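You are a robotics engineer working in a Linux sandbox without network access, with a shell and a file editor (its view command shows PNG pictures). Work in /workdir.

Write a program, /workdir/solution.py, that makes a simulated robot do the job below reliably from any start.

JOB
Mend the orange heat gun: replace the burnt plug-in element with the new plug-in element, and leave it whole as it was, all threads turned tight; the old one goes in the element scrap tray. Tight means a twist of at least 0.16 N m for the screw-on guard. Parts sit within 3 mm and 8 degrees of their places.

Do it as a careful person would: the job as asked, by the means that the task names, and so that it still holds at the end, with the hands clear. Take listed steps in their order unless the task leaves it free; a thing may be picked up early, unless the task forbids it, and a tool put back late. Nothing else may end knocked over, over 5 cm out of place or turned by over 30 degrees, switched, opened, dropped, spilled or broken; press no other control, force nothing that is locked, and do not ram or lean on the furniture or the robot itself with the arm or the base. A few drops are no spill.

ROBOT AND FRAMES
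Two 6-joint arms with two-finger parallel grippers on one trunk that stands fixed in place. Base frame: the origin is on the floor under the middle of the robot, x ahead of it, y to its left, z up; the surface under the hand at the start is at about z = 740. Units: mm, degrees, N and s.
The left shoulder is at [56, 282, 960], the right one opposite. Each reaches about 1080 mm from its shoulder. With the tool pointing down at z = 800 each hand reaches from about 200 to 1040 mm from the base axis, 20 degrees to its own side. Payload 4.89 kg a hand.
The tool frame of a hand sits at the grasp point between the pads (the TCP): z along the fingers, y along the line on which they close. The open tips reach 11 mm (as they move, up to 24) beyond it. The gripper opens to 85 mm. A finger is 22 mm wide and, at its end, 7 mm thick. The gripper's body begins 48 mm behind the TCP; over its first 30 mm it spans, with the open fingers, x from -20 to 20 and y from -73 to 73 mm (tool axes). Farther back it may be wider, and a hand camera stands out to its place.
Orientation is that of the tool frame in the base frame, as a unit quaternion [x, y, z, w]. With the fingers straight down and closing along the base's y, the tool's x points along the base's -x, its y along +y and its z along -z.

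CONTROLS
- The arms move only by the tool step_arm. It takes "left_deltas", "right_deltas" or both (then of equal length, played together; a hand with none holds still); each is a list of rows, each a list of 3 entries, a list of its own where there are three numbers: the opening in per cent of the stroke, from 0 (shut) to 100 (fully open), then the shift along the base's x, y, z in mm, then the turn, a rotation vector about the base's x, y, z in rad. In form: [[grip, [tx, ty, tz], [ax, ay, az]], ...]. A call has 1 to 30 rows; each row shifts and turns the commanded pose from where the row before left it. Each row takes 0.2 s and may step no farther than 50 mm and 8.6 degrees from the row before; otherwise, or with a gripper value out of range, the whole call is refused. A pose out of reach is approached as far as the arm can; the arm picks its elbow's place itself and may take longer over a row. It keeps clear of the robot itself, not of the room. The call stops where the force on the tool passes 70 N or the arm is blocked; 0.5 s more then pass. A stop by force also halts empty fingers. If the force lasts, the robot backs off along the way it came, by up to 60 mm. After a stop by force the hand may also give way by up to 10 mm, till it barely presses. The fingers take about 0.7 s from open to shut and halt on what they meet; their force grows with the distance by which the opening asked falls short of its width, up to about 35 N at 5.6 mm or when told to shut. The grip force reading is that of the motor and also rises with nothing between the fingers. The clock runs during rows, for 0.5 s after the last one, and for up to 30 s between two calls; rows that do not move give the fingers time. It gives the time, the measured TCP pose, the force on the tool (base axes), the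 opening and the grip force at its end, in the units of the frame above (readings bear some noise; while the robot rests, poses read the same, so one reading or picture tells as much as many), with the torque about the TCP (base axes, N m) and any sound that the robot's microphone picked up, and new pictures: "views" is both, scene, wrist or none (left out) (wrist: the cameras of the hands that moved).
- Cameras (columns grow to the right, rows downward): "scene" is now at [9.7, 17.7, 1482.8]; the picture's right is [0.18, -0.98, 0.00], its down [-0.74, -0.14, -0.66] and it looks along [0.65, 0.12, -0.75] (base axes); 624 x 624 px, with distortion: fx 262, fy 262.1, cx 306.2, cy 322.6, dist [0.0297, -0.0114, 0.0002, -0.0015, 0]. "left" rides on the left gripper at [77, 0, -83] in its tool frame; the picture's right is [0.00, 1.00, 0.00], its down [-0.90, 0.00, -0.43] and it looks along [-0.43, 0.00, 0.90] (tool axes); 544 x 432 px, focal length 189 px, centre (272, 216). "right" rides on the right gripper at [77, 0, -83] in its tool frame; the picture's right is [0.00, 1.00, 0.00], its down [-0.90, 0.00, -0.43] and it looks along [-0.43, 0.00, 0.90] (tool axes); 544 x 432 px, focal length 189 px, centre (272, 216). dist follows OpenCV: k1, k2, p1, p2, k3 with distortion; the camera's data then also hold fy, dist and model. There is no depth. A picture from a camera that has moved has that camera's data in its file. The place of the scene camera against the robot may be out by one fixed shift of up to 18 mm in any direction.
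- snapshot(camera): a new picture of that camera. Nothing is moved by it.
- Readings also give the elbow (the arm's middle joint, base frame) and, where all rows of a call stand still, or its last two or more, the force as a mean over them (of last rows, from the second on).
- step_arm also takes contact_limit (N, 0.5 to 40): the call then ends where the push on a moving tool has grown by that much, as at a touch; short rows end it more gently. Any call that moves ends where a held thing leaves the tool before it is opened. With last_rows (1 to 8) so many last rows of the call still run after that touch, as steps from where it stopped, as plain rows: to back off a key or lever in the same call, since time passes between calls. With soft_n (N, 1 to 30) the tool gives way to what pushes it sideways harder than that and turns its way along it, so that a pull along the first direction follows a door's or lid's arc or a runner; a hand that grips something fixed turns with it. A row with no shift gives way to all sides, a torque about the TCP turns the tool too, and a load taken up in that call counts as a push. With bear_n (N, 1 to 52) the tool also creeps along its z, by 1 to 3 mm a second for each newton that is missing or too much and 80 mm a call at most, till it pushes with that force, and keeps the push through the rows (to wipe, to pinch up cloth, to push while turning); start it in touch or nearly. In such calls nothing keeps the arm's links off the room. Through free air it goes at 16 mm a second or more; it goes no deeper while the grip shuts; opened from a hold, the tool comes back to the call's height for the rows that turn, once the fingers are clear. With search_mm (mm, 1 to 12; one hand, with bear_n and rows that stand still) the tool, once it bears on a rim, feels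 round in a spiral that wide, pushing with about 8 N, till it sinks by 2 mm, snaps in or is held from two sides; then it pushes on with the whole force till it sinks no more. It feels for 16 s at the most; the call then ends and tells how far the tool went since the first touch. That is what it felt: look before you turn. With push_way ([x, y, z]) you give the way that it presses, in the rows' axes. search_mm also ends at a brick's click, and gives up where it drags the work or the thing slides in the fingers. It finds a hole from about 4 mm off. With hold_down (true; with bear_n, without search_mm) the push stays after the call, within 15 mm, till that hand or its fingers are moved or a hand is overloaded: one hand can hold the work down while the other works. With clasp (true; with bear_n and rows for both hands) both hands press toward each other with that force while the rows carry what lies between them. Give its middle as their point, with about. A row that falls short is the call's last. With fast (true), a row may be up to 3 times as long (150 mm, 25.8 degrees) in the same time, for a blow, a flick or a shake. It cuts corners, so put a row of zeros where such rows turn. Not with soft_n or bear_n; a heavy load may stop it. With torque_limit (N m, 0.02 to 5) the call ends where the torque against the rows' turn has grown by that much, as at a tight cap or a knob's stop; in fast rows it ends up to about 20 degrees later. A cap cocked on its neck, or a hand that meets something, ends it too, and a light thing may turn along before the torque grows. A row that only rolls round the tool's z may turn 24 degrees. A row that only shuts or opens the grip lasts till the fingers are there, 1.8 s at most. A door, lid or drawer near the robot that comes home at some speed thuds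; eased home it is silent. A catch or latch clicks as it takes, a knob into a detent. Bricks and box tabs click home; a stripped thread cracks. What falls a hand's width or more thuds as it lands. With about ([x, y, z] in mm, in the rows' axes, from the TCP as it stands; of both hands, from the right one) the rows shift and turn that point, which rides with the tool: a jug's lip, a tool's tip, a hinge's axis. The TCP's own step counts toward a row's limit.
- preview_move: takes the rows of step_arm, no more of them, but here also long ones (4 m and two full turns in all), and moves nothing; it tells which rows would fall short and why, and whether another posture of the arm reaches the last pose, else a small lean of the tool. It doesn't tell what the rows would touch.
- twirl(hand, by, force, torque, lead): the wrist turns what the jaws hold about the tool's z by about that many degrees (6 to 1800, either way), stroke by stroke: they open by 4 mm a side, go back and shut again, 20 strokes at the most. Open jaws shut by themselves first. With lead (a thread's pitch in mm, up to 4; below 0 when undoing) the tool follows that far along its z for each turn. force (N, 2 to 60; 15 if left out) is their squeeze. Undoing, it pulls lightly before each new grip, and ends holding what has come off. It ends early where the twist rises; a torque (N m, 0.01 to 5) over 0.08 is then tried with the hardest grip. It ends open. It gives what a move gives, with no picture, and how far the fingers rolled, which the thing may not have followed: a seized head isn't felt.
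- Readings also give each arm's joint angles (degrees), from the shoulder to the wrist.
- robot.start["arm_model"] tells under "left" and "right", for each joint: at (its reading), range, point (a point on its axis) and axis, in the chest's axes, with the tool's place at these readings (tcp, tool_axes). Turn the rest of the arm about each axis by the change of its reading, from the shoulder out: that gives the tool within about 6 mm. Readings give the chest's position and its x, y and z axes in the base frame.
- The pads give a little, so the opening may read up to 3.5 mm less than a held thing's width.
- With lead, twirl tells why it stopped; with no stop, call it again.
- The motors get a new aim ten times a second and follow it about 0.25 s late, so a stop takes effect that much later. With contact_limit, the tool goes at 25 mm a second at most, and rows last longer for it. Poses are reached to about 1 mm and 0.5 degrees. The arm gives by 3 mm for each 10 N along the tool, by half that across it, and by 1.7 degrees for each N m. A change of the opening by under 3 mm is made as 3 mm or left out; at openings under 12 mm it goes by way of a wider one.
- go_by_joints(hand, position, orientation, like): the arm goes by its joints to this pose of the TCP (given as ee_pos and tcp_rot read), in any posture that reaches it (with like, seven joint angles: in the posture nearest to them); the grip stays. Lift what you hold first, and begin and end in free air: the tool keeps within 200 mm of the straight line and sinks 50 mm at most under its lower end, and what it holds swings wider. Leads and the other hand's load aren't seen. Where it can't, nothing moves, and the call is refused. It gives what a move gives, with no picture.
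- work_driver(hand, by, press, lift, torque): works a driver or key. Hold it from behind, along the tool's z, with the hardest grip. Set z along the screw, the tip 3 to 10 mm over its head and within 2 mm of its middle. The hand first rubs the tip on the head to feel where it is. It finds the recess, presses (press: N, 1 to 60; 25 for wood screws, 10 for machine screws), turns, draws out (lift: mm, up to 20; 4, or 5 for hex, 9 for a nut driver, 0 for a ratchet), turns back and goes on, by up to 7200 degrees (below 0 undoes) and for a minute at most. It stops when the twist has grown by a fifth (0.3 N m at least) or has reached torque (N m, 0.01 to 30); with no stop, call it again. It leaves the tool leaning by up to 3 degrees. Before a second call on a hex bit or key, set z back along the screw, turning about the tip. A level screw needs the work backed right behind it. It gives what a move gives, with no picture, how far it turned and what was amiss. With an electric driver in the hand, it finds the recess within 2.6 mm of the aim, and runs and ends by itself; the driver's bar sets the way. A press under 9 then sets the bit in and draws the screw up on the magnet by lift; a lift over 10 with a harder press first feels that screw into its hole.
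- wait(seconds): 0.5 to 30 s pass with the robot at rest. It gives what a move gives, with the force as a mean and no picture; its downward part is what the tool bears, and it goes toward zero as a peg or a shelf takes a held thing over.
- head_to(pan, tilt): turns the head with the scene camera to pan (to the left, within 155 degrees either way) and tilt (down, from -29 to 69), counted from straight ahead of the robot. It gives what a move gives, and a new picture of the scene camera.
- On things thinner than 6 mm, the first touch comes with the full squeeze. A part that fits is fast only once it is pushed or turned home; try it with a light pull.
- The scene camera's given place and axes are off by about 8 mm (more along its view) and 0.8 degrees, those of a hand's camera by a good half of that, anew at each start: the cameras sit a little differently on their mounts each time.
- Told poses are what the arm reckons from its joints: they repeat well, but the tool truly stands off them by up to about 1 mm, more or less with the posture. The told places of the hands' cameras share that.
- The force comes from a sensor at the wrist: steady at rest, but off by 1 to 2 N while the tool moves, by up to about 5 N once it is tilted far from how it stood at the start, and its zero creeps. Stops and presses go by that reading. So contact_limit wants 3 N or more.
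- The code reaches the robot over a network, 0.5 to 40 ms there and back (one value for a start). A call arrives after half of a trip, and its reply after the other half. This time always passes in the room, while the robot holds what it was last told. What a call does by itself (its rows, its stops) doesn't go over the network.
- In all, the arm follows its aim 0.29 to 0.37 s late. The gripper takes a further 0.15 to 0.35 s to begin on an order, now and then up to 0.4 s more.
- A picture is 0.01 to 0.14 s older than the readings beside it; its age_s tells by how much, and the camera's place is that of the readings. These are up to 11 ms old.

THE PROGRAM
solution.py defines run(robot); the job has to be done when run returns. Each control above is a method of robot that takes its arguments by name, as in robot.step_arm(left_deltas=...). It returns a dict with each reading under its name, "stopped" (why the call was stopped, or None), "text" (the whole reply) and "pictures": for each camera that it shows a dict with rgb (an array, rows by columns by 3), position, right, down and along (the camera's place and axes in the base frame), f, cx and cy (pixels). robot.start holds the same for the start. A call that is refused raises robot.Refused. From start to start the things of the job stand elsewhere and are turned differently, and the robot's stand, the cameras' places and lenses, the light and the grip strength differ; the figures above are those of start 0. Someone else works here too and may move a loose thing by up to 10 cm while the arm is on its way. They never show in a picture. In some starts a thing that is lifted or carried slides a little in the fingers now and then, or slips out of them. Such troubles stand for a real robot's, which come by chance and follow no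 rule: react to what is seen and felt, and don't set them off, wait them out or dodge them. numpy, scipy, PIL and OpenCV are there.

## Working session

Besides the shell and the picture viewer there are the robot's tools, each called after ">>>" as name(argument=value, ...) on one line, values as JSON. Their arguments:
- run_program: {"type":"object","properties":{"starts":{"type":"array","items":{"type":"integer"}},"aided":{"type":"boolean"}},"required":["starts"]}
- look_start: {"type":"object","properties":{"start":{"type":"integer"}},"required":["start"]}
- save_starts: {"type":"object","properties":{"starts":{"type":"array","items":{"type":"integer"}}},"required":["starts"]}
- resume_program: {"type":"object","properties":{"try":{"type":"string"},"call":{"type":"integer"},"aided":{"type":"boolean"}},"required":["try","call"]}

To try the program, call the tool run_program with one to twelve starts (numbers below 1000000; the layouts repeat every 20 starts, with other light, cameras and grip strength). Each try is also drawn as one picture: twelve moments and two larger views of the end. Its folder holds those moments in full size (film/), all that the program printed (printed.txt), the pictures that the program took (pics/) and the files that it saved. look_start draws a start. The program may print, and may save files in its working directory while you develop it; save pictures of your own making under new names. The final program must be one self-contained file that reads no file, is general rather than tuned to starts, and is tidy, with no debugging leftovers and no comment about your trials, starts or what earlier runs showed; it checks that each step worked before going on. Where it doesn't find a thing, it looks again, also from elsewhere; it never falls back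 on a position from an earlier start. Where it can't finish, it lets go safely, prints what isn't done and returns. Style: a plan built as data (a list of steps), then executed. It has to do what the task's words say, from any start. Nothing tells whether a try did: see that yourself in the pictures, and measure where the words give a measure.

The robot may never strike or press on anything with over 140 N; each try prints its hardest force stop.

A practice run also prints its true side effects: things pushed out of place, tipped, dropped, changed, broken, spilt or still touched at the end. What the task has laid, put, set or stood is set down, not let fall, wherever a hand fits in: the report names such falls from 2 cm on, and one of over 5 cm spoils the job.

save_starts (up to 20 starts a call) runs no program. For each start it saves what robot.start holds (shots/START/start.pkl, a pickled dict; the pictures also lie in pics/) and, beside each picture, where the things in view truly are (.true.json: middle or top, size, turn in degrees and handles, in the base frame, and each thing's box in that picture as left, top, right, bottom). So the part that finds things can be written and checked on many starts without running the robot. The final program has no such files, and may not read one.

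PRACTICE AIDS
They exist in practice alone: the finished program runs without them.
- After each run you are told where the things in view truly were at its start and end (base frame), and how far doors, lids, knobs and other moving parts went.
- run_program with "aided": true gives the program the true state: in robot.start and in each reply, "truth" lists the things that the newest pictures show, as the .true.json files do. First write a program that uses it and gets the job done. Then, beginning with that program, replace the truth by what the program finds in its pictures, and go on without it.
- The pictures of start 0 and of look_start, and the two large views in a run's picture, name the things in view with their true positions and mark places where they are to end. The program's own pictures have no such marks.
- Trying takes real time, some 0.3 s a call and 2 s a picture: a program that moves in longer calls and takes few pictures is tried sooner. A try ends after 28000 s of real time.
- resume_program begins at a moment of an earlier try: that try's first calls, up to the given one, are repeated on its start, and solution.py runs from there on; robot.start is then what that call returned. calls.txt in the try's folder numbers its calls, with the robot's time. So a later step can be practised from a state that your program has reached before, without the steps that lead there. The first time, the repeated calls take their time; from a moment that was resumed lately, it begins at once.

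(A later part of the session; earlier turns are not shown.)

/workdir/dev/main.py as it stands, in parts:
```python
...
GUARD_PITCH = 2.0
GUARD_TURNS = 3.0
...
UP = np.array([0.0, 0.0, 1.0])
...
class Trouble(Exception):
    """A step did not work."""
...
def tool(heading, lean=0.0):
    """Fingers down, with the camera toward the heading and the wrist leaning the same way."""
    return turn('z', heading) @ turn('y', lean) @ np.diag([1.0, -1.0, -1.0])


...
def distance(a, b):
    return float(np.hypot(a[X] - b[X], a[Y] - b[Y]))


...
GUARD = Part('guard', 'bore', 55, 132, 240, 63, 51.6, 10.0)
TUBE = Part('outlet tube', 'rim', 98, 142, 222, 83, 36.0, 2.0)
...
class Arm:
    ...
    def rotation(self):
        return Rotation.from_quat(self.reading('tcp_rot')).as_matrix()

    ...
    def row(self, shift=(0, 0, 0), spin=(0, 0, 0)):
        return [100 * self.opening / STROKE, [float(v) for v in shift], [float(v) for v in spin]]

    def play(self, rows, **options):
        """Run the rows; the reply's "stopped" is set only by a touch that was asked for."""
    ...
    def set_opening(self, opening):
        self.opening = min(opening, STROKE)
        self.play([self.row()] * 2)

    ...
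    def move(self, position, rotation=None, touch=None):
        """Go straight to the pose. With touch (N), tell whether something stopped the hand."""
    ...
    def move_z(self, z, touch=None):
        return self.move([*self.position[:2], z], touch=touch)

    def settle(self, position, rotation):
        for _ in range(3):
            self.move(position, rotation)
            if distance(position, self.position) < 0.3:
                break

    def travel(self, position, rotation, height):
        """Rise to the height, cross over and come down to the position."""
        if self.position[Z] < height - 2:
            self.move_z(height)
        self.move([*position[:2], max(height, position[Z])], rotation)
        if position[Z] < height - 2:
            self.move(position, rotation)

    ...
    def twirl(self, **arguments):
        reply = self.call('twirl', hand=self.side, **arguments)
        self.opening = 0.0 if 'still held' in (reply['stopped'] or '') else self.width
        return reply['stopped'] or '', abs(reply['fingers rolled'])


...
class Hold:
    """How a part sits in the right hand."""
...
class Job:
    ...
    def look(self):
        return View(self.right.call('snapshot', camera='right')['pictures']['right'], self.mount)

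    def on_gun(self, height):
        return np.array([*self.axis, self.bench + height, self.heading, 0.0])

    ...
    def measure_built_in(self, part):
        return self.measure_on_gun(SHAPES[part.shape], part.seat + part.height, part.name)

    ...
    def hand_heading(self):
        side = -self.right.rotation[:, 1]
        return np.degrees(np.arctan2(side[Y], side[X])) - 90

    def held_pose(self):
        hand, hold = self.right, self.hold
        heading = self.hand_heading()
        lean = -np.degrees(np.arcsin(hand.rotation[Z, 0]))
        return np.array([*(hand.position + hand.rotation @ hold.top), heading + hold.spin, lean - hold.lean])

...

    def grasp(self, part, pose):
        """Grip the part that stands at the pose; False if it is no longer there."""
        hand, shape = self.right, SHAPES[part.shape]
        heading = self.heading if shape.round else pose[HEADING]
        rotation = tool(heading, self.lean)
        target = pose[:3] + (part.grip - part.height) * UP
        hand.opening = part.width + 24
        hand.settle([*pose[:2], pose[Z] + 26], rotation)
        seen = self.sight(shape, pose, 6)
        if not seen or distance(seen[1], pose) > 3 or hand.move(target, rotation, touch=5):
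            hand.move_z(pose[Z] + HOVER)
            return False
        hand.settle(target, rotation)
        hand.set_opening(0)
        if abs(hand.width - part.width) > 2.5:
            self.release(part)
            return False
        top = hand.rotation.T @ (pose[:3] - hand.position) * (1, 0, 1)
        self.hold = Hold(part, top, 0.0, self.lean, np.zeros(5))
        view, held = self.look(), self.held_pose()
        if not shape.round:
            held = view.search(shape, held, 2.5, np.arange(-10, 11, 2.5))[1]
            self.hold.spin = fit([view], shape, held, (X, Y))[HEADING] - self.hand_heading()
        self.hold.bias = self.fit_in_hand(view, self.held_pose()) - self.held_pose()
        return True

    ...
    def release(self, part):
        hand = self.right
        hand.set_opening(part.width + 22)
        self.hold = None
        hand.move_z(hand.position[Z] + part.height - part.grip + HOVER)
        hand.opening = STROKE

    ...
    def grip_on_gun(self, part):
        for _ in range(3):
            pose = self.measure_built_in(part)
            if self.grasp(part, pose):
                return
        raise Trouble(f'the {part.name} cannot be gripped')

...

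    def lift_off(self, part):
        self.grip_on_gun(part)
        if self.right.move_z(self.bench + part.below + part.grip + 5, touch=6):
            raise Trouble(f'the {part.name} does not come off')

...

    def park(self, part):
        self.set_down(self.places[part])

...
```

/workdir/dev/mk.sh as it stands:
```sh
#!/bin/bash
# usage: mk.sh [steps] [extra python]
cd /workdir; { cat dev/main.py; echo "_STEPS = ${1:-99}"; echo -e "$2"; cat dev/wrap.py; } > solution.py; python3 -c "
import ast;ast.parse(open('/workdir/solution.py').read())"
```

```bash
cd /workdir; cut -c1-260 runs/021_start16/log.txt | tail -n 120
```

```text
  #19 [28] r step_ p=[780.2 18.6 1064.3] h=179.9 z=[-0.2 0.0] j7=22.3 f=[0.0 0.3 0.9] w=85.1 
  #20 [32] r step_ p=[660.7 38.8 1064.3] h=-82.6 z=[-0.2 -0.0] j7=-70.3 f=[-0.3 0.3 0.2] w=85.1 
  #21 preview right hand would fall short: row 1 (row 1: joint 3 at its end (1 is at the shoulder); short by 31.0 mm and 0.0 degrees; no clear posture reaches the last pose from here; it does with the tool turned by [4.0, -30.0, 0.0] degrees about the base axe
  #22 preview right hand would fall short: row 1 (row 1: joint 3 at its end (1 is at the shoulder); short by 13.0 mm and 0.0 degrees; no clear posture reaches the last pose from here; it does with the tool turned by [4.0, -30.0, -3.0] degrees about the base ax
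  #23 preview every row is in reach
  #24 preview every row is in reach
  #25 preview every row is in reach
  #26 [34] r step_ p=[700.0 170.0 1063.7] h=-82.1 z=[-1.5 11.9] j7=-66.7 f=[-0.1 -0.2 -0.1] w=85.1 
  #27 [35] r step_ p=[701.5 168.9 1059.8] h=-82.7 z=[-1.8 11.9] j7=-66.3 f=[-0.2 0.5 -0.1] w=85.1 
  #28 snap
< sight slot -> [ 700.14 168.57 1021.44 -82.66 0. ] support 1.00
  #29 [37] r step_ p=[701.4 168.6 1059.7] h=97.4 z=[-1.7 11.8] j7=113.6 f=[-0.6 0.4 -0.1] w=85.1 
  #30 snap
< sight slot -> [ 700.49 167.63 1021.44 -82.66 0. ] support 1.00
  #31 [40] r step_ p=[701.4 168.6 1060.0] h=-82.7 z=[-1.6 12.0] j7=-66.3 f=[-0.3 0.3 -0.3] w=85.1 
< measure slot -> [ 700.35 167.95 1022.31 -82.66 0. ] T[nozzle [700, 170, 991] top 1020 yaw -90 tilt 0]
===== find the tray and room for the parts
< search_colours tray -> (0.91 [615.49 -14.62 740. 96. 0. ])
===== hold the gun
  #32 [43] l step_ p=[699.9 312.8 947.4] h=89.4 z=[0.1 -28.6] j7=-105.8 f=[1.9 0.5 -1.6] w=72.3 
  #33 [44] l step_ p=[700.6 265.6 863.0] h=89.9 z=[-0.1 -28.6] j7=-100.5 f=[2.1 0.9 -1.4] w=72.3 
  #34 [47] l step_* p=[700.7 237.6 816.2] h=89.9 z=[-0.1 -28.6] j7=-97.6 f=[2.5 0.1 -1.6] w=72.3 
  #35 [48] r wait p=[701.4 168.6 1060.1] h=-82.8 z=[-1.7 12.0] j7=-66.2 f=[-0.6 0.5 -0.1] w=85.1 
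  #36 [50] l step_ p=[700.7 237.6 816.4] h=89.9 z=[-0.1 -28.6] j7=-97.6 f=[2.6 0.3 -1.8] w=49.3 
  #37 [51] r wait p=[701.3 168.7 1060.0] h=-82.8 z=[-1.7 12.0] j7=-66.2 f=[-0.7 0.4 -0.4] w=85.1 
===== pull the nozzle off
  #38 [52] r step_ p=[700.1 167.4 1058.9] h=-82.3 z=[-1.3 11.6] j7=-66.6 f=[-0.7 0.7 -0.7] w=85.1 
  #39 snap
< sight slot -> [ 700.22 168.34 1021.44 -82.73 0. ] support 1.00
  #40 [55] r step_ p=[700.1 167.4 1059.2] h=97.3 z=[-1.4 11.5] j7=113.7 f=[-0.6 0.7 0.0] w=85.1 
  #41 snap
< sight slot -> [ 700.37 167.66 1021.44 -82.76 0. ] support 1.00
  #42 [57] r step_ p=[700.3 167.9 1059.6] h=-82.2 z=[-1.4 11.5] j7=-66.6 f=[-0.4 0.3 -0.6] w=85.1 
< measure slot -> [ 700.31 167.9 1022. -82.75 0. ] T[nozzle [700, 170, 991] top 1020 yaw -90 tilt 0]
> grasp nozzle [ 700.31 167.9 1022. -82.75 0. ]
  #43 [59] r step_ p=[700.3 167.8 1047.9] h=-83.2 z=[-1.4 11.8] j7=-65.8 f=[-0.9 0.4 0.1] w=65.3 
  #44 snap
< sight slot -> [ 700.44 168.17 1022. -82.7 0. ] support 1.00
  #45 [62] r step_* p=[700.2 168.0 987.7] h=-82.7 z=[-1.5 11.8] j7=-66.3 f=[-0.9 1.0 -0.1] w=65.3 
  #46 [63] r step_ p=[700.3 168.0 987.9] h=-82.7 z=[-1.5 11.8] j7=-66.3 f=[-0.8 0.6 0.1] w=65.3 
  #47 [65] r step_ p=[700.2 168.1 988.0] h=-82.7 z=[-1.5 11.9] j7=-66.3 f=[-0.8 0.7 0.3] w=40.3 
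  #48 snap
< fit_in_hand view -> [ 699.71 167.87 1022. -82.22 0.12] T[nozzle [700, 170, 991] top 1020 yaw -90 tilt 0] expected [ 700.21 167.89 1022. -82.25 0.12] bias [0. 0. 0. 0. 0.] support 0.76
< grasp nozzle -> True T[nozzle [700, 170, 991] top 1020 yaw -90 tilt 0]
  #49 [66] r wait p=[700.2 168.1 988.0] h=-82.7 z=[-1.5 11.8] j7=-66.3 f=[-0.8 0.5 0.6] w=40.3 
  #50 [67] l step_ p=[700.7 237.6 816.4] h=89.8 z=[-0.0 -28.6] j7=-97.6 f=[0.7 -0.4 5.5] w=49.3 
  #51 [68] r step_ p=[700.1 168.0 988.2] h=-82.7 z=[-1.5 11.8] j7=-66.3 f=[0.3 0.2 -4.8] w=40.3 L=[700.7 237.6 816.4] [0.6 -0.1 5.7] 
  #52 [69] r step_ p=[700.2 168.5 988.4] h=-82.6 z=[-1.5 11.8] j7=-66.3 f=[1.2 0.7 -13.1] w=40.3 L=[701.0 237.8 816.5] [-0.7 0.0 11.1] 
  #53 [70] r step_ p=[700.6 168.2 991.7] h=-82.7 z=[-1.4 11.9] j7=-66.3 f=[1.2 1.4 -14.3] w=40.3 L=[701.2 237.7 816.3] [-2.1 -0.8 15.2] 
  #54 [72] r step_ p=[700.4 167.9 998.7] h=-82.6 z=[-1.4 12.1] j7=-66.3 f=[0.4 0.9 0.4] w=40.3 L=[701.2 237.7 816.2] [-3.1 -0.4 19.7] 
  #55 [73] r step_ p=[700.9 167.9 999.0] h=-82.7 z=[-1.5 11.8] j7=-66.3 f=[-0.3 0.3 -3.3] w=40.3 L=[701.2 237.7 816.2] [-3.1 -0.4 20.0] 
  #56 [74] r step_ p=[700.1 167.8 1002.7] h=-82.6 z=[-1.4 11.9] j7=-66.3 f=[-0.4 0.5 -0.5] w=40.3 L=[701.2 237.7 816.2] [-2.6 -0.3 19.8] ## heard: pop
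  #57 [76] r step_ p=[700.2 167.7 1005.4] h=-82.7 z=[-1.5 11.9] j7=-66.3 f=[-0.3 1.0 -0.7] w=40.3 L=[701.3 237.9 816.5] [-2.7 -0.6 19.0] 
  #58 [77] r step_ p=[700.0 167.6 1008.2] h=-82.7 z=[-1.5 11.9] j7=-66.3 f=[-0.5 0.7 -0.8] w=40.3 L=[701.3 237.9 816.5] [-2.5 -0.6 19.2] 
  #59 [78] l step_ p=[701.2 237.9 816.6] h=90.0 z=[0.0 -28.8] j7=-97.6 f=[2.1 0.9 -1.1] w=49.3 
===== put the nozzle down
> set_down [535.35 167.95 799.44 -82.66 0. ]
  #60 [79] r step_ p=[700.8 168.0 1064.3] h=-82.7 z=[-1.5 11.8] j7=-66.3 f=[-0.4 0.2 -0.9] w=40.3 
  #61 [81] r step_ p=[535.1 168.0 1064.6] h=-83.2 z=[-1.4 11.9] j7=-58.9 f=[0.1 0.7 -0.9] w=40.3 
  #62 [83] r step_ p=[535.6 167.4 810.1] h=-83.2 z=[-1.4 11.9] j7=-58.9 f=[-0.8 0.2 0.1] w=40.3 
  #63 snap
< fit_in_hand view -> [535.29 167.34 844.1 -83.28 0.12] T[nozzle [535, 169, 813] top 842 yaw -91 tilt 0] expected [535.63 167.19 844.1 -82.65 0.12] bias [-0.5 -0.01 0. 0.03 0. ] support 0.96
< check_hold -> True T[nozzle [535, 169, 813] top 842 yaw -91 tilt 0] expected [535.63 167.19 844.1 -82.65 0.12] bias [-0.5 -0.01 0. 0.03 0. ]
  #64 [86] r step_* p=[535.6 168.6 765.7] h=-83.1 z=[-1.4 12.0] j7=-58.9 f=[-0.3 0.8 0.9] w=40.3 ## stopped in row 2 (right hand): TOUCH
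  #65 [88] r step_ p=[535.6 168.6 765.7] h=-83.1 z=[-1.4 12.0] j7=-58.9 f=[-0.4 0.6 0.0] w=62.4 
  #66 [89] r step_ p=[535.5 168.3 837.6] h=-83.1 z=[-1.4 12.0] j7=-58.9 f=[-0.9 0.8 -0.9] w=62.7 
  #67 snap
< sight slot -> [535.27 168.83 799.44 -83.53 0. ] support 1.00
< set_down [535.35 167.95 799.44 -82.66 0. ] -> None
===== unscrew the guard
  #68 [92] r step_ p=[535.3 168.1 1064.8] h=-83.1 z=[-1.4 12.0] j7=-58.8 f=[-0.7 0.8 -0.9] w=85.1 
  #69 [94] r step_ p=[699.9 168.8 1063.6] h=-83.1 z=[-1.6 11.4] j7=-65.7 f=[-0.4 0.6 -0.8] w=85.1 
  #70 [95] r step_ p=[700.2 167.7 1020.0] h=-82.5 z=[-1.8 11.9] j7=-66.5 f=[0.0 0.9 -0.5] w=85.1 
  #71 snap
< sight rim -> [700.45 168.06 981.44 -82.66 0. ] support 1.00
  #72 [97] r step_ p=[700.9 168.2 1020.3] h=97.6 z=[-2.0 11.7] j7=113.3 f=[-0.3 0.6 0.0] w=85.1 
  #73 snap
< sight rim -> [700.41 167.64 981.44 -82.66 0. ] support 1.00
  #74 [100] r step_ p=[700.5 168.1 1019.6] h=-82.2 z=[-1.9 11.7] j7=-66.9 f=[-0.5 0.5 -0.4] w=85.1 
< measure rim -> [700.44 167.79 981.72 -82.66 0. ] T[tube [700, 169, 931] top 980 yaw -90 tilt 0]
  #75 [101] r step_ p=[701.0 167.0 965.6] h=-82.7 z=[0.2 -0.1] j7=-63.7 f=[0.1 0.6 0.4] w=85.1 
  #76 [103] r step_* p=[699.9 168.1 937.2] h=-82.7 z=[0.1 -0.1] j7=-63.5 f=[-1.1 0.6 0.2] w=85.1 
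  #77 [104] r step_ p=[700.9 167.9 937.7] h=-82.7 z=[0.2 -0.1] j7=-63.6 f=[-0.9 0.7 0.5] w=68.5 
  #78 [105] r step_ p=[699.7 168.0 937.5] h=-82.7 z=[-0.3 -0.2] j7=-63.6 f=[-0.3 0.5 -0.2] w=68.5 
  #79 [106] r step_ p=[700.9 167.8 937.5] h=-82.7 z=[0.1 0.4] j7=-63.7 f=[-1.0 -0.2 0.7] w=68.5 
  #80 [150] r twirl p=[700.9 169.7 939.7] h=-37.3 z=[-0.6 -0.0] j7=-109.0 f=[0.1 0.3 -0.4] w=64.8 ## fingers rolled: -405.0 | strokes: 4
  #81 [152] r step_ p=[700.2 167.5 937.8] h=-37.3 z=[-0.2 0.1] j7=-109.1 f=[-0.6 0.6 0.4] w=67.5 
  #82 [153] r step_ p=[701.0 167.8 937.1] h=-37.3 z=[-0.2 0.1] j7=-109.1 f=[-0.7 0.1 0.0] w=67.5 
  #83 [154] r step_ p=[699.7 167.7 937.2] h=-37.3 z=[0.4 -0.4] j7=-108.9 f=[-0.1 0.4 0.0] w=67.5 
  #84 [201] r twirl p=[701.4 169.9 941.3] h=-172.5 z=[0.4 -0.8] j7=26.5 f=[-0.5 0.3 0.0] w=64.3 ## fingers rolled: -405.0 | strokes: 4
  #85 [202] r step_ p=[700.3 167.4 937.0] h=-172.5 z=[0.2 0.0] j7=26.2 f=[-0.7 0.4 0.1] w=67.5 
  #86 [204] r step_ p=[700.3 168.3 938.2] h=-172.4 z=[-0.3 -0.0] j7=26.2 f=[-0.3 0.5 -0.2] w=67.5 
  #87 [205] r step_ p=[700.3 167.5 936.8] h=-172.5 z=[0.2 0.0] j7=26.2 f=[-0.6 0.4 0.3] w=67.5 
  #88 [228] r twirl p=[701.2 169.7 945.0] h=7.3 z=[0.1 -0.1] j7=-153.5 f=[-0.3 0.3 -0.7] w=51.2 ## fingers rolled: -360.0 | strokes: 3 | stopped: it has come off its thread and is still held
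  #89 [230] r step_* p=[700.9 169.7 939.9] h=7.3 z=[0.1 -0.1] j7=-153.5 f=[-0.6 0.5 0.5] w=51.2 ## stopped in row 1 (right hand): TOUCH
  #90 [231] r step_ p=[700.9 169.7 940.0] h=7.3 z=[0.1 -0.1] j7=-153.5 f=[-0.7 0.5 0.1] w=67.5 
  #91 [234] r step_ p=[701.0 167.3 941.8] h=-82.5 z=[-1.7 11.8] j7=-66.6 f=[-0.3 0.5 -0.8] w=67.5 
  #92 [235] r step_ p=[701.0 167.4 943.1] h=-82.8 z=[-1.2 11.9] j7=-66.1 f=[-0.9 0.6 -0.7] w=67.5 
  #93 [236] r step_ p=[699.7 168.1 942.1] h=-82.4 z=[-1.8 11.8] j7=-66.5 f=[-0.3 0.5 -0.2] w=67.5 
  #94 [238] r step_ p=[700.2 168.1 942.6] h=-82.4 z=[-1.5 11.8] j7=-66.5 f=[2.2 1.6 -0.8] w=51.2 
  #95 [240] r step_* p=[700.7 167.9 942.9] h=-82.5 z=[-1.6 11.8] j7=-66.5 f=[1.1 1.9 -0.6] w=51.2 ## stopped in row 1 (right hand): TOUCH
> set_down [470.35 72.95 796.44 -82.66 0. ]
  #96 [241] r step_ p=[699.7 168.1 1063.8] h=-82.5 z=[-1.7 11.8] j7=-66.5 f=[-0.5 1.0 -1.3] w=51.2 
  #97 [244] r step_ p=[469.8 72.7 1064.9] h=-82.5 z=[-1.7 11.8] j7=-63.0 f=[-0.4 0.7 -0.9] w=51.2 
  #98 [246] r step_ p=[470.8 73.5 849.6] h=-82.8 z=[-1.3 11.8] j7=-62.5 f=[-0.1 0.9 -0.6] w=51.2 
  #99 snap
< fit_in_hand view -> [470.24 74.55 839.65 -82.85 0.06] T[guard [471, 76, 811] top 839 yaw -4 tilt 2] expected [470.87 73.16 841.44 -82.85 -0.06] bias [0. 0. 0. 0. 0.] support 1.00
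< check_hold -> False T[guard [471, 76, 811] top 839 yaw -4 tilt 2] expected [470.87 73.16 841.44 -82.85 -0.06] bias [0. 0. 0. 0. 0.]
  #100 [249] r step_* p=[470.3 73.5 806.7] h=-82.8 z=[-1.3 11.8] j7=-62.5 f=[-0.6 0.6 -0.1] w=51.2 ## stopped in row 2 (right hand): TOUCH
  #101 [250] r step_ p=[470.3 73.5 806.7] h=-82.8 z=[-1.3 11.8] j7=-62.5 f=[-0.9 0.2 0.1] w=73.6 
  #102 [251] r step_ p=[470.0 73.5 837.0] h=-82.9 z=[-1.5 11.9] j7=-62.5 f=[-0.8 0.9 -0.8] w=73.6 
  #103 snap
< sight bore -> [470.15 74.2 796.44 -82.66 0. ] support 1.00
< set_down [470.35 72.95 796.44 -82.66 0. ] -> None
  #104 [253] r step_ p=[470.0 73.5 837.0] h=-82.9 z=[-1.5 11.9] j7=-62.5 f=[-0.5 0.7 -0.7] w=85.1 
  #105 [255] r step_ p=[470.2 73.4 1064.7] h=-82.9 z=[-1.5 11.9] j7=-62.5 f=[0.0 0.3 -0.6] w=85.1 
  #106 [257] r step_ p=[550.4 -31.6 1123.9] h=-82.5 z=[-0.2 0.1] j7=-71.5 f=[-0.4 0.5 -0.2] w=85.1 
  #107 [259] l step_ p=[700.8 237.9 816.0] h=89.8 z=[-0.1 -28.6] j7=-97.7 f=[1.9 0.4 -1.5] w=72.3 
  #108 [261] l step_ p=[700.7 313.4 945.9] h=89.8 z=[-0.1 -28.6] j7=-105.4 f=[1.8 0.4 -2.2] w=72.3 
FINAL T[nozzle [535, 170, 769] top 798 yaw -91 tilt 0] T[guard [470, 75, 767] top 795 yaw -4 tilt 0] T[tube [700, 170, 931] top 980 yaw -93 tilt 0]  T[new p [780, 0, 788] top 833 yaw -90 tilt 0] T[burnt [700, 170, 917] top 962 yaw -90 tilt 0] T[body [700, 235,
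```

```bash
cd /workdir; python3 - <<'EOF'
import re
p='dev/main.py'; s=open(p).read()
old=s[s.index("    def settle(self, position, rotation):"):s.index("    def travel(self, position, rotation, height):")]
new='''    def settle(self, position, rotation):
        """Go to the pose and trim what is left by halves, since each move adds its own scatter."""
        self.move(position, rotation)
        for _ in range(3):
            if distance(position, self.position) < 0.4:
                break
            self.play([self.row(0.5 * (position - self.position)), self.row()])

'''
s=s.replace(old,new)
old=s[s.index("    def lift_off(self, part):"):s.index("    def park(self, part):")]
new='''    def draw_up(self, part):
        """Lift the held part clear of what it sits on; False if it is caught."""
        return not self.right.move_z(self.bench + part.below + part.grip + 5, touch=18)

    def lift_off(self, part):
        self.grip_on_gun(part)
        if not self.draw_up(part):
            raise Trouble(f'the {part.name} does not come off')

    def centre_on_guard(self, rise):
        """Put the open hand round the guard, square to it, at whatever roll it has."""
        hand = self.right
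        hand.opening = GUARD.width + 16
        hand.settle([*self.axis, self.bench + GUARD.seat + GUARD.grip + 1 + rise], tool(self.hand_heading()))

    def unscrew(self, part):
        """Undo the guard, let it rest on its thread and take it with the hand's working lean."""
        hand = self.right
        self.measure_built_in(TUBE)
        target = np.array([*self.axis, self.bench + part.seat + part.grip + 1])
        hand.move(target + 28 * UP, tool(self.heading))
        if hand.move(target, touch=5):
            raise Trouble('the hand does not get round the guard')
        resting = self.on_gun(part.seat + part.height + GUARD_PITCH * GUARD_TURNS - 1)
        target = resting[:3] + (part.grip - part.height) * UP
        for _ in range(8):
            self.centre_on_guard(0)
            why, _ = hand.twirl(by=-405, force=30, lead=-GUARD_PITCH)
            if 'come off' not in why:
                continue
            hand.move(target - 5 * UP, touch=4)
            hand.set_opening(part.width + 16)
            hand.settle(target - UP, tool(self.heading, self.lean))
            if self.close_on(part, resting) and self.draw_up(part):
                return
            hand.set_opening(part.width + 16)
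            self.hold = None
        raise Trouble('the guard does not come off its thread')

'''
s=s.replace(old,new)
old=s[s.index("        hand.set_opening(0)\n        if abs(hand.width - part.width) > 2.5:\n            self.release(part)"):s.index("        view, held = self.look(), self.held_pose()")]
new='''        if not self.close_on(part, pose):
            self.release(part)
            return False
'''
s=s.replace(old,new)
s=s.replace('''    def grasp(self, part, pose):
''','''    def close_on(self, part, pose):
        """Shut the jaws; True if they have the part that stands at the pose."""
        hand = self.right
        hand.set_opening(0)
        if abs(hand.width - part.width) > 2.5:
            return False
        top = hand.rotation.T @ (pose[:3] - hand.position) * (1, 0, 1)
        self.hold = Hold(part, top, 0.0, self.lean, np.zeros(5))
        return True

    def grasp(self, part, pose):
''')
open(p,'w').write(s)
EOF
dev/mk.sh
```

```text
(no output)
```

>>> run_program(starts=[16], aided=true)

```text
start 16: the program ran to its end; ended at 398 s after 209 calls; force stops 0; side effects: none; picture: runs/022_start16/film.png
truly, at the start (base frame, mm): flanged outlet tube middle [700.0, 170.0, 931.0], turned -90.0 degrees; new plug-in element middle [780.0, 0.0, 788.0], turned -90.0 degrees; screw-on guard middle [700.0, 170.0, 899.0], turned -90.0 degrees; wide nozzle middle [700.0, 170.0, 991.0], turned -90.0 degrees; element scrap tray top [614.0, -12.0, 744.0], turned 90.0 degrees
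truly, at the end (base frame, mm): flanged outlet tube middle [440.0, 235.0, 789.0], turned -90.0 degrees; mica sleeve middle [440.0, 234.0, 760.0], turned -90.0 degrees; new plug-in element middle [700.0, 170.0, 917.0], turned -90.0 degrees; screw-on guard middle [470.0, 74.0, 767.0], turned 0.0 degrees; wide nozzle middle [535.0, 169.0, 769.0], turned -91.0 degrees; burnt plug-in element middle [615.0, -12.0, 789.0], turned -90.0 degrees; element scrap tray top [614.0, -12.0, 744.0], turned 90.0 degrees; stripped gun body middle [700.0, 235.0, 815.0], turned -90.0 degrees; hot end leaflet middle [939.0, 375.0, 873.0], turned -95.0 degrees; element scrap tray middle [614.0, -12.0, 757.0], turned 90.0 degrees; guide pillar middle [705.0, 695.0, 777.0], turned -90.0 degrees
Could not plug the new element in: the right hand cannot reach [ 700.  168. 1002.].
Not done: plug the new element in; check the new element; put the tube and its sleeve back; check the tube; put the guard on; screw the guard tight; push the nozzle on; let go of the gun; check the nozzle; take the hands away.
```

```bash
cd /workdir; awk '/===== unscrew/{f=1} f' runs/022_start16/log.txt | cut -c1-250 | grep -v "snap$"
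```

```text
===== unscrew the guard
  #71 [94] r step_ p=[535.0 167.3 1064.4] h=-83.2 z=[-1.4 11.6] j7=-58.8 f=[-0.9 0.3 -0.7] w=85.1 
  #72 [96] r step_ p=[700.4 168.0 1064.2] h=-82.7 z=[-1.8 11.9] j7=-66.4 f=[-0.8 0.6 -0.6] w=85.1 
  #73 [97] r step_ p=[699.4 168.0 1019.9] h=-82.6 z=[-1.3 11.9] j7=-66.3 f=[-0.5 0.1 0.3] w=85.1 
< sight rim -> [699.34 167.94 981.59 -82.56 0. ] support 1.00
  #75 [100] r step_ p=[699.8 168.1 1019.5] h=97.5 z=[-1.4 12.0] j7=113.6 f=[-0.1 0.4 -0.2] w=85.1 
< sight rim -> [699.41 167.24 981.59 -82.56 0. ] support 1.00
  #77 [102] r step_ p=[699.9 167.9 1019.8] h=-82.6 z=[-1.6 12.2] j7=-66.4 f=[0.0 0.9 -0.7] w=85.1 
< measure rim -> [699.39 167.48 982.06 -82.56 0. ] T[tube [699, 169, 931] top 980 yaw -90 tilt 0]
  #78 [104] r step_ p=[699.4 167.4 965.6] h=-82.5 z=[0.2 0.0] j7=-63.7 f=[-0.5 0.5 0.3] w=85.1 
  #79 [105] r step_* p=[699.3 167.3 937.4] h=-82.5 z=[0.2 0.0] j7=-63.7 f=[-0.7 0.5 0.5] w=85.1 
  #80 [107] r step_ p=[699.5 167.3 937.3] h=-82.5 z=[-0.3 -0.0] j7=-63.8 f=[-0.8 0.9 0.0] w=68.5 
  #81 [152] r twirl p=[699.7 169.5 940.6] h=-36.8 z=[0.4 0.1] j7=-109.4 f=[-0.4 0.0 0.2] w=64.8 ## fingers rolled: -405.0 | strokes: 4
  #82 [153] r step_ p=[699.5 167.7 937.7] h=-36.8 z=[-0.1 -0.1] j7=-109.6 f=[-0.4 0.1 -0.3] w=67.5 
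  #83 [200] r twirl p=[700.3 169.2 941.7] h=-171.9 z=[-0.2 -0.4] j7=25.7 f=[-0.3 0.1 0.2] w=64.8 ## fingers rolled: -405.0 | strokes: 4
  #84 [202] r step_ p=[699.4 167.1 938.0] h=-171.9 z=[0.1 0.1] j7=25.6 f=[-0.4 0.1 0.4] w=67.5 
  #85 [225] r twirl p=[700.0 169.1 944.6] h=8.0 z=[-0.0 0.1] j7=-154.3 f=[-0.1 0.6 -0.4] w=51.5 ## fingers rolled: -360.0 | strokes: 3 | stopped: it has come off its thread and is still held
  #86 [226] r step_* p=[699.7 168.9 940.0] h=8.0 z=[-0.0 0.1] j7=-154.3 f=[-0.3 0.8 0.4] w=51.5 ## stopped in row 1 (right hand): TOUCH
  #87 [228] r step_ p=[699.7 168.9 940.0] h=8.0 z=[-0.0 0.1] j7=-154.3 f=[-0.6 0.2 0.3] w=67.5 
  #88 [231] r step_ p=[699.1 166.8 939.9] h=-82.4 z=[-1.4 11.7] j7=-66.5 f=[-0.5 0.3 -0.2] w=67.5 
  #89 [232] r step_ p=[699.1 166.8 939.7] h=-82.4 z=[-1.4 11.7] j7=-66.6 f=[-0.6 0.7 -0.3] w=67.5 
  #90 [233] r step_ p=[699.8 167.7 940.6] h=-82.4 z=[-1.4 11.7] j7=-66.6 f=[-0.5 0.6 -0.9] w=67.5 
  #91 [234] r step_ p=[699.8 167.7 940.7] h=-82.4 z=[-1.4 11.7] j7=-66.6 f=[-0.4 0.6 -0.5] w=67.5 
  #92 [236] r step_ p=[699.8 167.7 940.7] h=-82.4 z=[-1.4 11.7] j7=-66.6 f=[-0.3 0.4 -1.0] w=51.5 
  #93 [241] r step_* p=[699.6 167.3 1049.3] h=-82.4 z=[-1.6 11.7] j7=-66.6 f=[-0.1 0.7 -1.4] w=51.5 
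===== put the guard down
> set_down [470.21 72.78 796.59 -82.56 0. ]
  #94 [242] r step_ p=[699.7 167.3 1064.8] h=-82.4 z=[-1.6 11.7] j7=-66.6 f=[-0.7 0.5 -1.1] w=51.5 
  #95 [245] r step_ p=[470.1 73.3 1065.2] h=-82.4 z=[-1.4 11.7] j7=-63.0 f=[-0.2 0.4 -1.4] w=51.5 
  #96 [247] r step_ p=[470.0 72.8 848.4] h=-82.9 z=[-1.6 12.2] j7=-62.7 f=[-0.5 0.5 -0.5] w=51.5 
< fit_in_hand view -> [469.51 72.69 842.42 -82.9 0.65] T[guard [469, 74, 813] top 841 yaw 0 tilt 0] expected [470.01 72.7 841.29 -82.9 0.37] bias [0. 0. 0. 0. 0.] support 1.00
< check_hold -> True T[guard [469, 74, 813] top 841 yaw 0 tilt 0] expected [470.01 72.7 841.29 -82.9 0.37] bias [0. 0. 0. 0. 0.]
  #98 [250] r step_* p=[470.3 72.9 802.6] h=-82.4 z=[-1.6 11.7] j7=-63.1 f=[-0.5 0.4 -0.1] w=51.5 ## stopped in row 2 (right hand): TOUCH
  #99 [252] r step_ p=[470.3 72.9 802.6] h=-82.4 z=[-1.6 11.7] j7=-63.1 f=[-0.7 0.5 -0.6] w=73.6 
  #100 [253] r step_ p=[470.0 72.6 832.5] h=-82.4 z=[-1.6 11.7] j7=-63.1 f=[-0.5 0.9 -0.8] w=73.6 
< sight bore -> [469.78 72.72 796.59 -82.56 0. ] support 1.00
< set_down [470.21 72.78 796.59 -82.56 0. ] -> None
===== lift the tube and its sleeve off
  #102 [255] r step_ p=[469.9 72.3 1065.2] h=-82.4 z=[-1.6 11.7] j7=-63.1 f=[-0.2 0.7 -0.8] w=85.1 
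  #103 [257] r step_ p=[699.6 167.8 1064.0] h=-82.4 z=[-1.7 11.6] j7=-66.6 f=[-0.5 0.3 -0.8] w=85.1 
  #104 [259] r step_ p=[700.0 166.7 1020.4] h=-82.8 z=[-1.7 12.2] j7=-66.3 f=[-0.4 0.5 -0.2] w=85.1 
< sight rim -> [699.22 167.89 981.59 -82.56 0. ] support 1.00
  #106 [261] r step_ p=[699.6 167.7 1019.6] h=97.2 z=[-1.7 12.7] j7=113.7 f=[-0.5 0.2 -0.6] w=85.1 
< sight rim -> [699.36 167.37 981.59 -82.56 0. ] support 1.00
  #108 [264] r step_ p=[699.9 166.8 1019.6] h=-82.5 z=[-1.4 13.1] j7=-66.7 f=[-0.2 0.9 -0.7] w=85.1 
< measure rim -> [699.31 167.55 981.94 -82.56 0. ] T[tube [699, 169, 931] top 980 yaw -90 tilt 0]
> grasp outlet tube [699.31 167.55 981.94 -82.56 0. ]
  #109 [265] r step_ p=[698.7 167.9 1008.4] h=-82.6 z=[-1.7 12.0] j7=-66.3 f=[-0.3 0.7 -0.2] w=60.5 
  #110 [266] r step_ p=[699.3 168.3 1007.9] h=-82.6 z=[-1.7 12.0] j7=-66.4 f=[0.0 0.7 -0.2] w=60.5 
  #111 [268] r step_ p=[699.7 167.2 1007.9] h=-82.6 z=[-1.7 12.0] j7=-66.4 f=[-0.7 0.8 -0.1] w=60.5 
  #112 [268] r step_ p=[699.7 167.2 1007.9] h=-82.6 z=[-1.7 12.0] j7=-66.4 f=[-0.6 0.8 -0.4] w=60.5 
< sight rim -> [699.4 167.74 981.94 -82.56 0. ] support 1.00
  #114 [271] r step_* p=[699.0 168.2 967.2] h=-82.7 z=[-1.7 11.5] j7=-66.3 f=[-0.4 0.6 -0.3] w=60.5 
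  #115 [272] r step_ p=[699.0 167.1 966.4] h=-82.5 z=[-1.2 11.5] j7=-66.3 f=[-0.3 1.2 -0.7] w=60.5 
  #116 [273] r step_ p=[698.9 167.2 966.4] h=-82.5 z=[-1.2 11.5] j7=-66.3 f=[-0.7 1.2 -0.1] w=60.5 
  #117 [274] r step_ p=[698.9 167.1 967.6] h=-82.5 z=[-1.2 11.5] j7=-66.3 f=[-0.4 1.3 -0.7] w=60.5 
  #118 [275] r step_ p=[699.7 168.1 966.7] h=-82.5 z=[-1.2 11.5] j7=-66.3 f=[-0.1 0.7 -0.3] w=60.5 
  #119 [277] r step_ p=[699.7 168.0 967.0] h=-82.5 z=[-1.3 11.9] j7=-66.3 f=[-0.8 1.0 -0.4] w=35.5 
< fit_in_hand view -> [699.57 168.24 981.46 -82.53 0.13] T[tube [699, 169, 931] top 980 yaw -90 tilt 0] expected [699.67 167.6 981.94 -82.53 0.02] bias [0. 0. 0. 0. 0.] support 1.00
< grasp outlet tube -> True T[tube [699, 169, 931] top 980 yaw -90 tilt 0]
  #121 [281] r step_* p=[699.6 167.7 1051.5] h=-82.5 z=[-1.3 11.9] j7=-66.3 f=[-0.3 0.3 -0.8] w=35.5 
===== put the tube down
> set_down [440.21 232.78 839.59 -82.56 0. ]
  #122 [282] r step_ p=[699.8 168.2 1064.7] h=-82.5 z=[-1.3 11.9] j7=-66.3 f=[-0.2 0.3 -1.4] w=35.5 
  #123 [285] r step_ p=[439.1 232.7 1064.7] h=-82.7 z=[-1.6 11.8] j7=-50.1 f=[-0.2 0.4 -1.3] w=35.5 
  #124 [287] r step_ p=[440.4 233.2 869.4] h=-82.7 z=[-1.6 11.8] j7=-50.2 f=[-0.9 0.7 -0.6] w=35.5 
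< fit_in_hand view -> [440.31 233.6 883.62 -82.65 0.35] T[tube [440, 234, 833] top 883 yaw -90 tilt 0] expected [440.48 232.82 884.34 -82.65 -0.04] bias [-0.1 0.64 -0.49 0. 0.12] support 1.00
< check_hold -> True T[tube [440, 234, 833] top 883 yaw -90 tilt 0] expected [440.48 232.82 884.34 -82.65 -0.04] bias [-0.1 0.64 -0.49 0. 0.12]
  #126 [290] r step_* p=[440.6 234.0 825.1] h=-82.7 z=[-1.6 11.8] j7=-50.2 f=[-0.7 0.8 0.4] w=35.5 ## stopped in row 2 (right hand): TOUCH
  #127 [291] r step_ p=[440.6 234.0 825.1] h=-82.7 z=[-1.6 11.8] j7=-50.2 f=[-0.1 0.6 -0.2] w=58.4 
  #128 [292] r step_ p=[440.4 233.6 877.8] h=-82.7 z=[-1.6 11.8] j7=-50.2 f=[-0.6 0.8 -1.2] w=58.4 
< sight rim -> [439.84 233.41 839.59 -82.56 0. ] support 1.00
< set_down [440.21 232.78 839.59 -82.56 0. ] -> None
===== pull the burnt element out
  #130 [295] r step_ p=[440.6 233.7 1064.9] h=-82.7 z=[-1.6 11.8] j7=-50.2 f=[-0.3 0.9 -1.0] w=85.1 
  #131 [297] r step_ p=[699.5 167.2 1064.5] h=-82.6 z=[-1.2 11.9] j7=-66.3 f=[-0.6 0.6 -0.2] w=85.1 
  #132 [298] r step_ p=[699.2 167.4 1001.7] h=-82.5 z=[-1.3 11.9] j7=-66.3 f=[-0.5 0.7 -0.4] w=85.1 
< sight cap -> [699.87 167.98 963.59 -82.56 0. ] support 0.86
  #134 [301] r step_ p=[699.3 167.5 1001.8] h=97.7 z=[-0.9 12.0] j7=113.5 f=[-0.8 1.1 -0.6] w=85.1 
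< sight cap -> [700.46 167.47 963.59 -82.56 0. ] support 0.73
  #136 [303] r step_ p=[699.2 167.8 1001.8] h=-82.4 z=[-0.9 12.0] j7=-66.4 f=[-0.9 0.7 -0.3] w=85.1 
< measure cap -> [699.96 167.54 964.14 -82.56 0. ] T[burnt [700, 169, 917] top 962 yaw -90 tilt 0]
> grasp burnt element [699.96 167.54 964.14 -82.56 0. ]
  #137 [305] r step_ p=[699.4 166.9 990.5] h=-82.5 z=[-1.3 11.9] j7=-66.4 f=[-0.4 1.0 0.0] w=53.1 
  #138 [306] r step_ p=[700.0 167.7 989.6] h=-82.5 z=[-1.5 11.9] j7=-66.4 f=[-0.2 0.3 0.2] w=53.1 
< sight cap -> [699.66 167.5 964.14 -82.56 0. ] support 0.84
  #140 [308] r step_* p=[700.1 167.0 957.6] h=-82.5 z=[-1.3 11.9] j7=-66.4 f=[-0.4 1.3 -0.4] w=53.1 
  #141 [309] r step_ p=[700.3 167.2 956.6] h=-82.5 z=[-1.3 11.9] j7=-66.4 f=[-0.5 0.2 -0.2] w=53.1 
  #142 [310] r step_ p=[700.0 168.3 956.5] h=-82.5 z=[-1.3 11.9] j7=-66.4 f=[-0.4 0.8 -0.5] w=53.1 
  #143 [311] r step_ p=[700.2 167.1 957.7] h=-82.5 z=[-1.3 11.9] j7=-66.4 f=[-0.6 1.0 -0.6] w=53.1 
  #144 [312] r step_ p=[700.2 167.1 957.6] h=-82.5 z=[-1.3 11.9] j7=-66.4 f=[-0.6 0.5 -0.8] w=53.1 
  #145 [314] r step_ p=[699.7 167.7 957.8] h=-82.6 z=[-1.5 11.8] j7=-66.4 f=[0.6 0.4 1.6] w=28.8 ## heard: pop
< fit_in_hand view -> [697.85 176.88 956.93 -82.58 -0.69] T[burnt [699, 169, 918] top 963 yaw -90 tilt 0] expected [699.72 167.51 964.14 -82.58 -0.04] bias [0. 0. 0. 0. 0.] support 0.52
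< grasp burnt element -> True T[burnt [699, 169, 918] top 963 yaw -90 tilt 0]
  #147 [315] r wait p=[699.7 167.7 957.8] h=-82.6 z=[-1.5 11.9] j7=-66.4 f=[0.2 0.2 2.1] w=28.8 
  #148 [316] l step_ p=[700.1 238.5 816.8] h=89.9 z=[0.1 -29.0] j7=-97.9 f=[2.5 -1.3 2.6] w=49.3 
  #149 [317] r step_ p=[699.7 167.5 959.8] h=-82.5 z=[-1.5 11.9] j7=-66.4 f=[0.8 0.8 -0.5] w=28.8 L=[700.1 238.6 816.7] [0.1 0.9 6.7] 
  #150 [318] r step_ p=[699.6 167.9 962.4] h=-82.5 z=[-1.5 11.9] j7=-66.4 f=[0.1 0.6 -1.2] w=28.8 L=[700.2 238.8 816.7] [2.6 -0.4 1.9] 
  #151 [319] r step_ p=[699.4 167.8 964.7] h=-82.6 z=[-1.5 11.9] j7=-66.4 f=[0.0 0.7 -0.2] w=28.8 L=[700.6 239.0 816.9] [-1.3 0.5 10.2] 
  #152 [320] r step_ p=[699.3 167.7 966.7] h=-82.6 z=[-1.5 11.9] j7=-66.4 f=[0.3 0.7 -1.4] w=28.8 L=[700.9 239.1 816.7] [-0.3 0.9 9.8] 
  #153 [321] r step_ p=[699.0 167.6 969.9] h=-82.6 z=[-1.5 11.9] j7=-66.4 f=[-0.7 0.9 -0.8] w=28.8 L=[700.9 239.3 816.5] [2.1 -0.3 5.9] 
  #154 [322] l step_ p=[700.0 237.9 816.6] h=90.0 z=[0.2 -28.9] j7=-97.6 f=[2.8 0.7 -1.7] w=49.3 
===== put the burnt element in the scrap tray
  #155 [324] r step_ p=[698.8 167.9 1064.7] h=-82.6 z=[-1.7 11.8] j7=-66.4 f=[0.2 0.1 -0.6] w=28.8 
  #156 [326] r step_ p=[617.1 -13.6 1064.5] h=-82.6 z=[-1.7 11.8] j7=-76.4 f=[-0.6 1.1 -0.5] w=28.8 
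  #157 [328] r step_ p=[615.5 -13.6 939.3] h=-82.6 z=[-1.5 11.9] j7=-76.4 f=[-0.4 0.4 -0.4] w=28.8 
< search_colours tray -> (0.82 [614.25 -12.28 740. 84. 0. ])
> set_down [615.78 -13.5 835.59 -82.56 0. ]
  #159 [329] r step_ p=[616.1 -13.3 874.1] h=-82.6 z=[-1.7 11.8] j7=-76.4 f=[-0.5 0.8 -0.4] w=28.8 
< fit_in_hand view -> [614.47 -4.18 873.43 -82.57 -1.23] T[burnt [616, -12, 835] top 880 yaw -90 tilt 0] expected [616.14 -13.49 880.44 -82.57 -0.03] bias [-1.87 9.36 -7.22 0. -0.65] support 0.52
< check_hold -> True T[burnt [616, -12, 835] top 880 yaw -90 tilt 0] expected [616.14 -13.49 880.44 -82.57 -0.03] bias [-1.87 9.36 -7.22 0. -0.65]
  #161 [332] r step_* p=[615.8 -13.3 828.7] h=-82.6 z=[-1.7 11.9] j7=-76.4 f=[-0.5 1.2 0.4] w=28.8 ## stopped in row 2 (right hand): TOUCH
  #162 [334] r step_ p=[615.8 -13.4 828.6] h=-82.6 z=[-1.7 11.9] j7=-76.4 f=[-0.6 0.7 -0.4] w=50.9 
  #163 [335] r step_ p=[615.5 -13.4 873.2] h=-82.6 z=[-1.7 11.9] j7=-76.4 f=[-0.4 0.6 -0.8] w=50.9 
< sight cap -> [615.08 -13.33 835.59 -82.56 0. ] support 0.59
< set_down [615.78 -13.5 835.59 -82.56 0. ] -> None
===== plug the new element in
  #165 [337] r step_ p=[615.1 -13.2 1065.0] h=-82.6 z=[-1.7 11.9] j7=-76.4 f=[-0.3 0.6 -1.1] w=85.1 
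  #166 [339] r step_ p=[700.0 167.6 1064.3] h=-82.5 z=[-1.2 11.5] j7=-66.4 f=[-0.7 0.5 -0.7] w=85.1 
  #167 [341] r step_ p=[700.2 167.9 921.6] h=-82.5 z=[-1.6 12.0] j7=-66.5 f=[-0.4 0.3 -0.3] w=85.1 
< sight socket -> [699.91 167.46 883.59 -82.56 0. ] support 0.82
  #169 [343] r step_ p=[700.3 167.6 921.6] h=97.4 z=[-1.5 12.3] j7=113.6 f=[-0.2 0.7 -0.8] w=85.1 
< sight socket -> [699.26 168.2 883.59 -82.56 0. ] support 0.93
  #171 [346] r step_ p=[700.1 167.8 921.8] h=-82.4 z=[-1.3 12.5] j7=-66.5 f=[-1.0 1.0 0.0] w=85.1 
< measure socket -> [699.4 168.05 882.91 -82.56 0. ] 
> pick_up new element
  #172 [348] r step_ p=[699.9 168.0 1064.7] h=-82.5 z=[-1.3 12.5] j7=-66.4 f=[-0.6 0.9 -0.8] w=85.1 
  #173 [350] r step_ p=[780.8 -2.4 1064.9] h=-82.7 z=[-1.6 11.6] j7=-79.9 f=[-0.2 0.7 -0.9] w=85.1 
  #174 [352] r step_ p=[779.8 -1.6 871.8] h=-82.6 z=[-1.5 12.1] j7=-79.9 f=[-1.0 0.6 -0.1] w=85.1 
< sight cap -> [780.35 -1.59 834.59 0. 0. ] support 1.00
  #176 [354] r step_ p=[779.9 -1.5 872.6] h=97.6 z=[-1.5 12.2] j7=100.0 f=[-0.4 0.7 -0.7] w=85.1 
< sight cap -> [780.35 -2.17 834.59 0. 0. ] support 0.89
  #178 [357] r step_ p=[780.0 -1.6 872.4] h=-82.2 z=[-1.5 12.1] j7=-80.1 f=[-0.4 1.1 -0.2] w=85.1 
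< measure cap -> [780.37 -1.95 835.05 0. 0. ] T[new p [780, 0, 788] top 833 yaw -90 tilt 0]
> grasp new element [780.37 -1.95 834.59 -0. 0. ]
  #179 [358] r step_ p=[780.2 -1.6 860.5] h=-83.0 z=[-1.2 11.7] j7=-79.4 f=[-0.3 1.1 -0.1] w=53.1 
< sight cap -> [780.33 -1.67 834.59 -0. 0. ] support 0.98
  #181 [360] r step_* p=[780.4 -2.2 827.3] h=-82.4 z=[-1.5 11.6] j7=-80.0 f=[-0.6 0.2 -0.2] w=53.1 
  #182 [362] r step_ p=[780.3 -2.0 827.5] h=-82.5 z=[-2.0 12.1] j7=-80.1 f=[-0.3 0.6 -0.3] w=53.1 
  #183 [363] r step_ p=[780.4 -2.0 827.6] h=-82.5 z=[-2.1 12.0] j7=-80.1 f=[-0.5 0.6 -0.1] w=29.1 
< fit_in_hand view -> [779.33 2.07 831.86 -82.36 5.6 ] T[new p [780, 0, 788] top 833 yaw -90 tilt 0] expected [780.45 -1.94 834.58 -82.36 0.24] bias [0. 0. 0. 0. 0.] support 0.86
< grasp new element -> True T[new p [780, 0, 788] top 833 yaw -90 tilt 0]
< pick_up new element -> None T[new p [780, 0, 788] top 833 yaw -90 tilt 0]
  #185 [364] r step_ p=[780.5 -2.6 868.1] h=-82.5 z=[-2.0 12.1] j7=-80.1 f=[-0.4 0.9 -0.6] w=29.1 
> lower_onto new element [699.4 168.05 963.59 -82.56 0. ]
  #186 [366] r step_ p=[780.5 -2.5 1063.8] h=-82.5 z=[-2.1 12.0] j7=-80.1 f=[-0.8 0.6 -0.9] w=29.1 
  #187 [369] r step_ p=[699.0 168.7 1064.7] h=-82.4 z=[-1.6 11.8] j7=-66.5 f=[-0.6 0.3 -1.1] w=29.1 
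  #188 [370] r step_ p=[700.0 167.6 985.0] h=-82.8 z=[-1.1 11.9] j7=-66.1 f=[-0.3 0.5 -0.6] w=29.1 
< fit_in_hand view -> [698.74 172.23 989.12 -82.87 5.61] T[new p [700, 169, 945] top 991 yaw -90 tilt 1] expected [699.94 167.67 991.98 -82.87 0.01] bias [-1.12 4.01 -2.72 0. 5.37] support 0.82
< check_hold -> True T[new p [700, 169, 945] top 991 yaw -90 tilt 1] expected [699.94 167.67 991.98 -82.87 0.01] bias [-1.12 4.01 -2.72 0. 5.37]
  #190 [371] r step_ p=[699.1 167.6 970.6] h=-82.4 z=[-1.7 11.8] j7=-66.6 f=[-0.6 0.6 -1.5] w=29.1 
  #191 [372] r step_ p=[698.9 168.7 970.3] h=-82.4 z=[-1.7 11.8] j7=-66.5 f=[-0.4 0.6 -1.0] w=29.1 
  #192 [373] r step_ p=[699.9 167.7 970.1] h=-82.4 z=[-1.7 11.8] j7=-66.6 f=[-1.2 0.9 -0.9] w=29.1 
  #193 [374] r step_ p=[699.9 167.7 970.2] h=-82.4 z=[-1.7 11.8] j7=-66.6 f=[-0.5 0.8 -1.2] w=29.1 
  #194 [376] r step_* p=[699.3 167.8 958.3] h=-82.4 z=[-1.7 11.8] j7=-66.6 f=[-0.3 0.8 0.1] w=28.8 ## stopped in row 1 (right hand): TOUCH
< lower_onto new element -> True T[new p [699, 170, 918] top 964 yaw -90 tilt 0]
> push_home [699.4 168.05 963.59 -82.56 0. ]
  #195 [377] r step_ p=[699.3 167.9 958.2] h=-82.3 z=[-1.7 11.9] j7=-66.6 f=[-0.7 0.9 2.9] w=28.8 
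  #196 [378] r step_ p=[699.4 168.0 958.1] h=-82.3 z=[-1.7 11.9] j7=-66.6 f=[-0.7 0.5 6.6] w=28.8 
  #197 [379] r step_ p=[699.5 168.1 958.1] h=-82.3 z=[-1.6 12.0] j7=-66.6 f=[-1.1 0.8 10.1] w=28.8 
  #198 [380] r step_ p=[699.8 168.3 958.0] h=-82.2 z=[-1.5 11.9] j7=-66.6 f=[-1.5 0.5 13.7] w=28.8 
  #199 [381] r step_ p=[699.4 168.4 957.6] h=-82.2 z=[-1.4 12.1] j7=-66.6 f=[-0.1 0.2 16.2] w=28.8 
  #200 [382] r step_ p=[699.8 168.5 957.5] h=-82.2 z=[-1.5 12.0] j7=-66.6 f=[-1.3 -0.3 20.2] w=28.8 
  #202 [384] r step_ p=[699.7 168.2 956.5] h=-82.3 z=[-1.4 12.1] j7=-66.6 f=[1.0 0.6 10.5] w=28.8 
< push_home [699.4 168.05 963.59 -82.56 0. ] -> None
  #203 [387] r step_ p=[700.1 167.7 956.6] h=-82.2 z=[-1.5 12.1] j7=-66.7 f=[-0.2 1.0 -0.4] w=50.9 
  #204 [388] r step_ p=[698.9 168.1 993.6] h=-82.2 z=[-1.5 12.1] j7=-66.6 f=[-0.8 0.7 -1.2] w=50.9 
  #205 [390] r step_ p=[699.0 168.4 993.9] h=-82.3 z=[-1.3 11.6] j7=-66.5 f=[-0.7 0.5 -0.5] w=85.1 
  #206 [391] r step_ p=[699.4 168.6 1064.8] h=-82.3 z=[-1.3 11.6] j7=-66.5 f=[-0.2 0.8 -1.0] w=85.1 
  #207 [394] r step_ p=[548.5 -32.4 1125.1] h=-82.6 z=[-0.1 0.4] j7=-71.4 f=[-0.3 0.6 -0.2] w=85.1 
  #208 [396] l step_ p=[700.0 238.4 815.1] h=89.9 z=[0.1 -28.9] j7=-97.7 f=[2.2 0.6 -1.9] w=72.3 
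  #209 [398] l step_ p=[699.1 314.1 945.5] h=90.0 z=[0.3 -28.9] j7=-105.6 f=[2.4 0.4 -1.9] w=72.3 
FINAL T[nozzle [535, 169, 769] top 798 yaw -91 tilt 0] T[guard [470, 74, 767] top 795 yaw 0 tilt 0] T[tube [440, 235, 789] top 838 yaw -90 tilt 0] T[sleeve [440, 234, 760] top 778 yaw -90 tilt 0] T[new p [700, 170, 917] top 962 yaw -90 tilt 0] T[burn
```

```bash
cd /workdir; ls runs/022_start16 | head -20; sed -n 195,206p runs/022_start16/calls.txt | cut -c1-300; grep -n "#201" runs/022_start16/log.txt | cut -c1-250
```

```text
calls.txt
film
film.png
log.txt
pics
printed.txt
solution.py
v003.pkl
v003.png
v006.pkl
v006.png
v008.pkl
v008.png
v010.pkl
v010.png
v012.pkl
v012.png
v014.pkl
v014.png
v016.pkl
195 376.8 s step_arm
196 377.8 s step_arm
197 378.9 s step_arm
198 379.9 s step_arm
199 380.9 s step_arm
200 382.0 s step_arm
201 383.0 s step_arm
202 383.9 s step_arm
203 386.8 s step_arm
204 388.0 s step_arm
205 389.7 s step_arm
206 391.1 s step_arm
293:  #201 [383] r step_ p=[699.8 168.2 956.5] h=-82.3 z=[-1.4 12.1] j7=-66.7 f=[-0.6 -0.7 19.6] w=28.8 ## heard: snap
```

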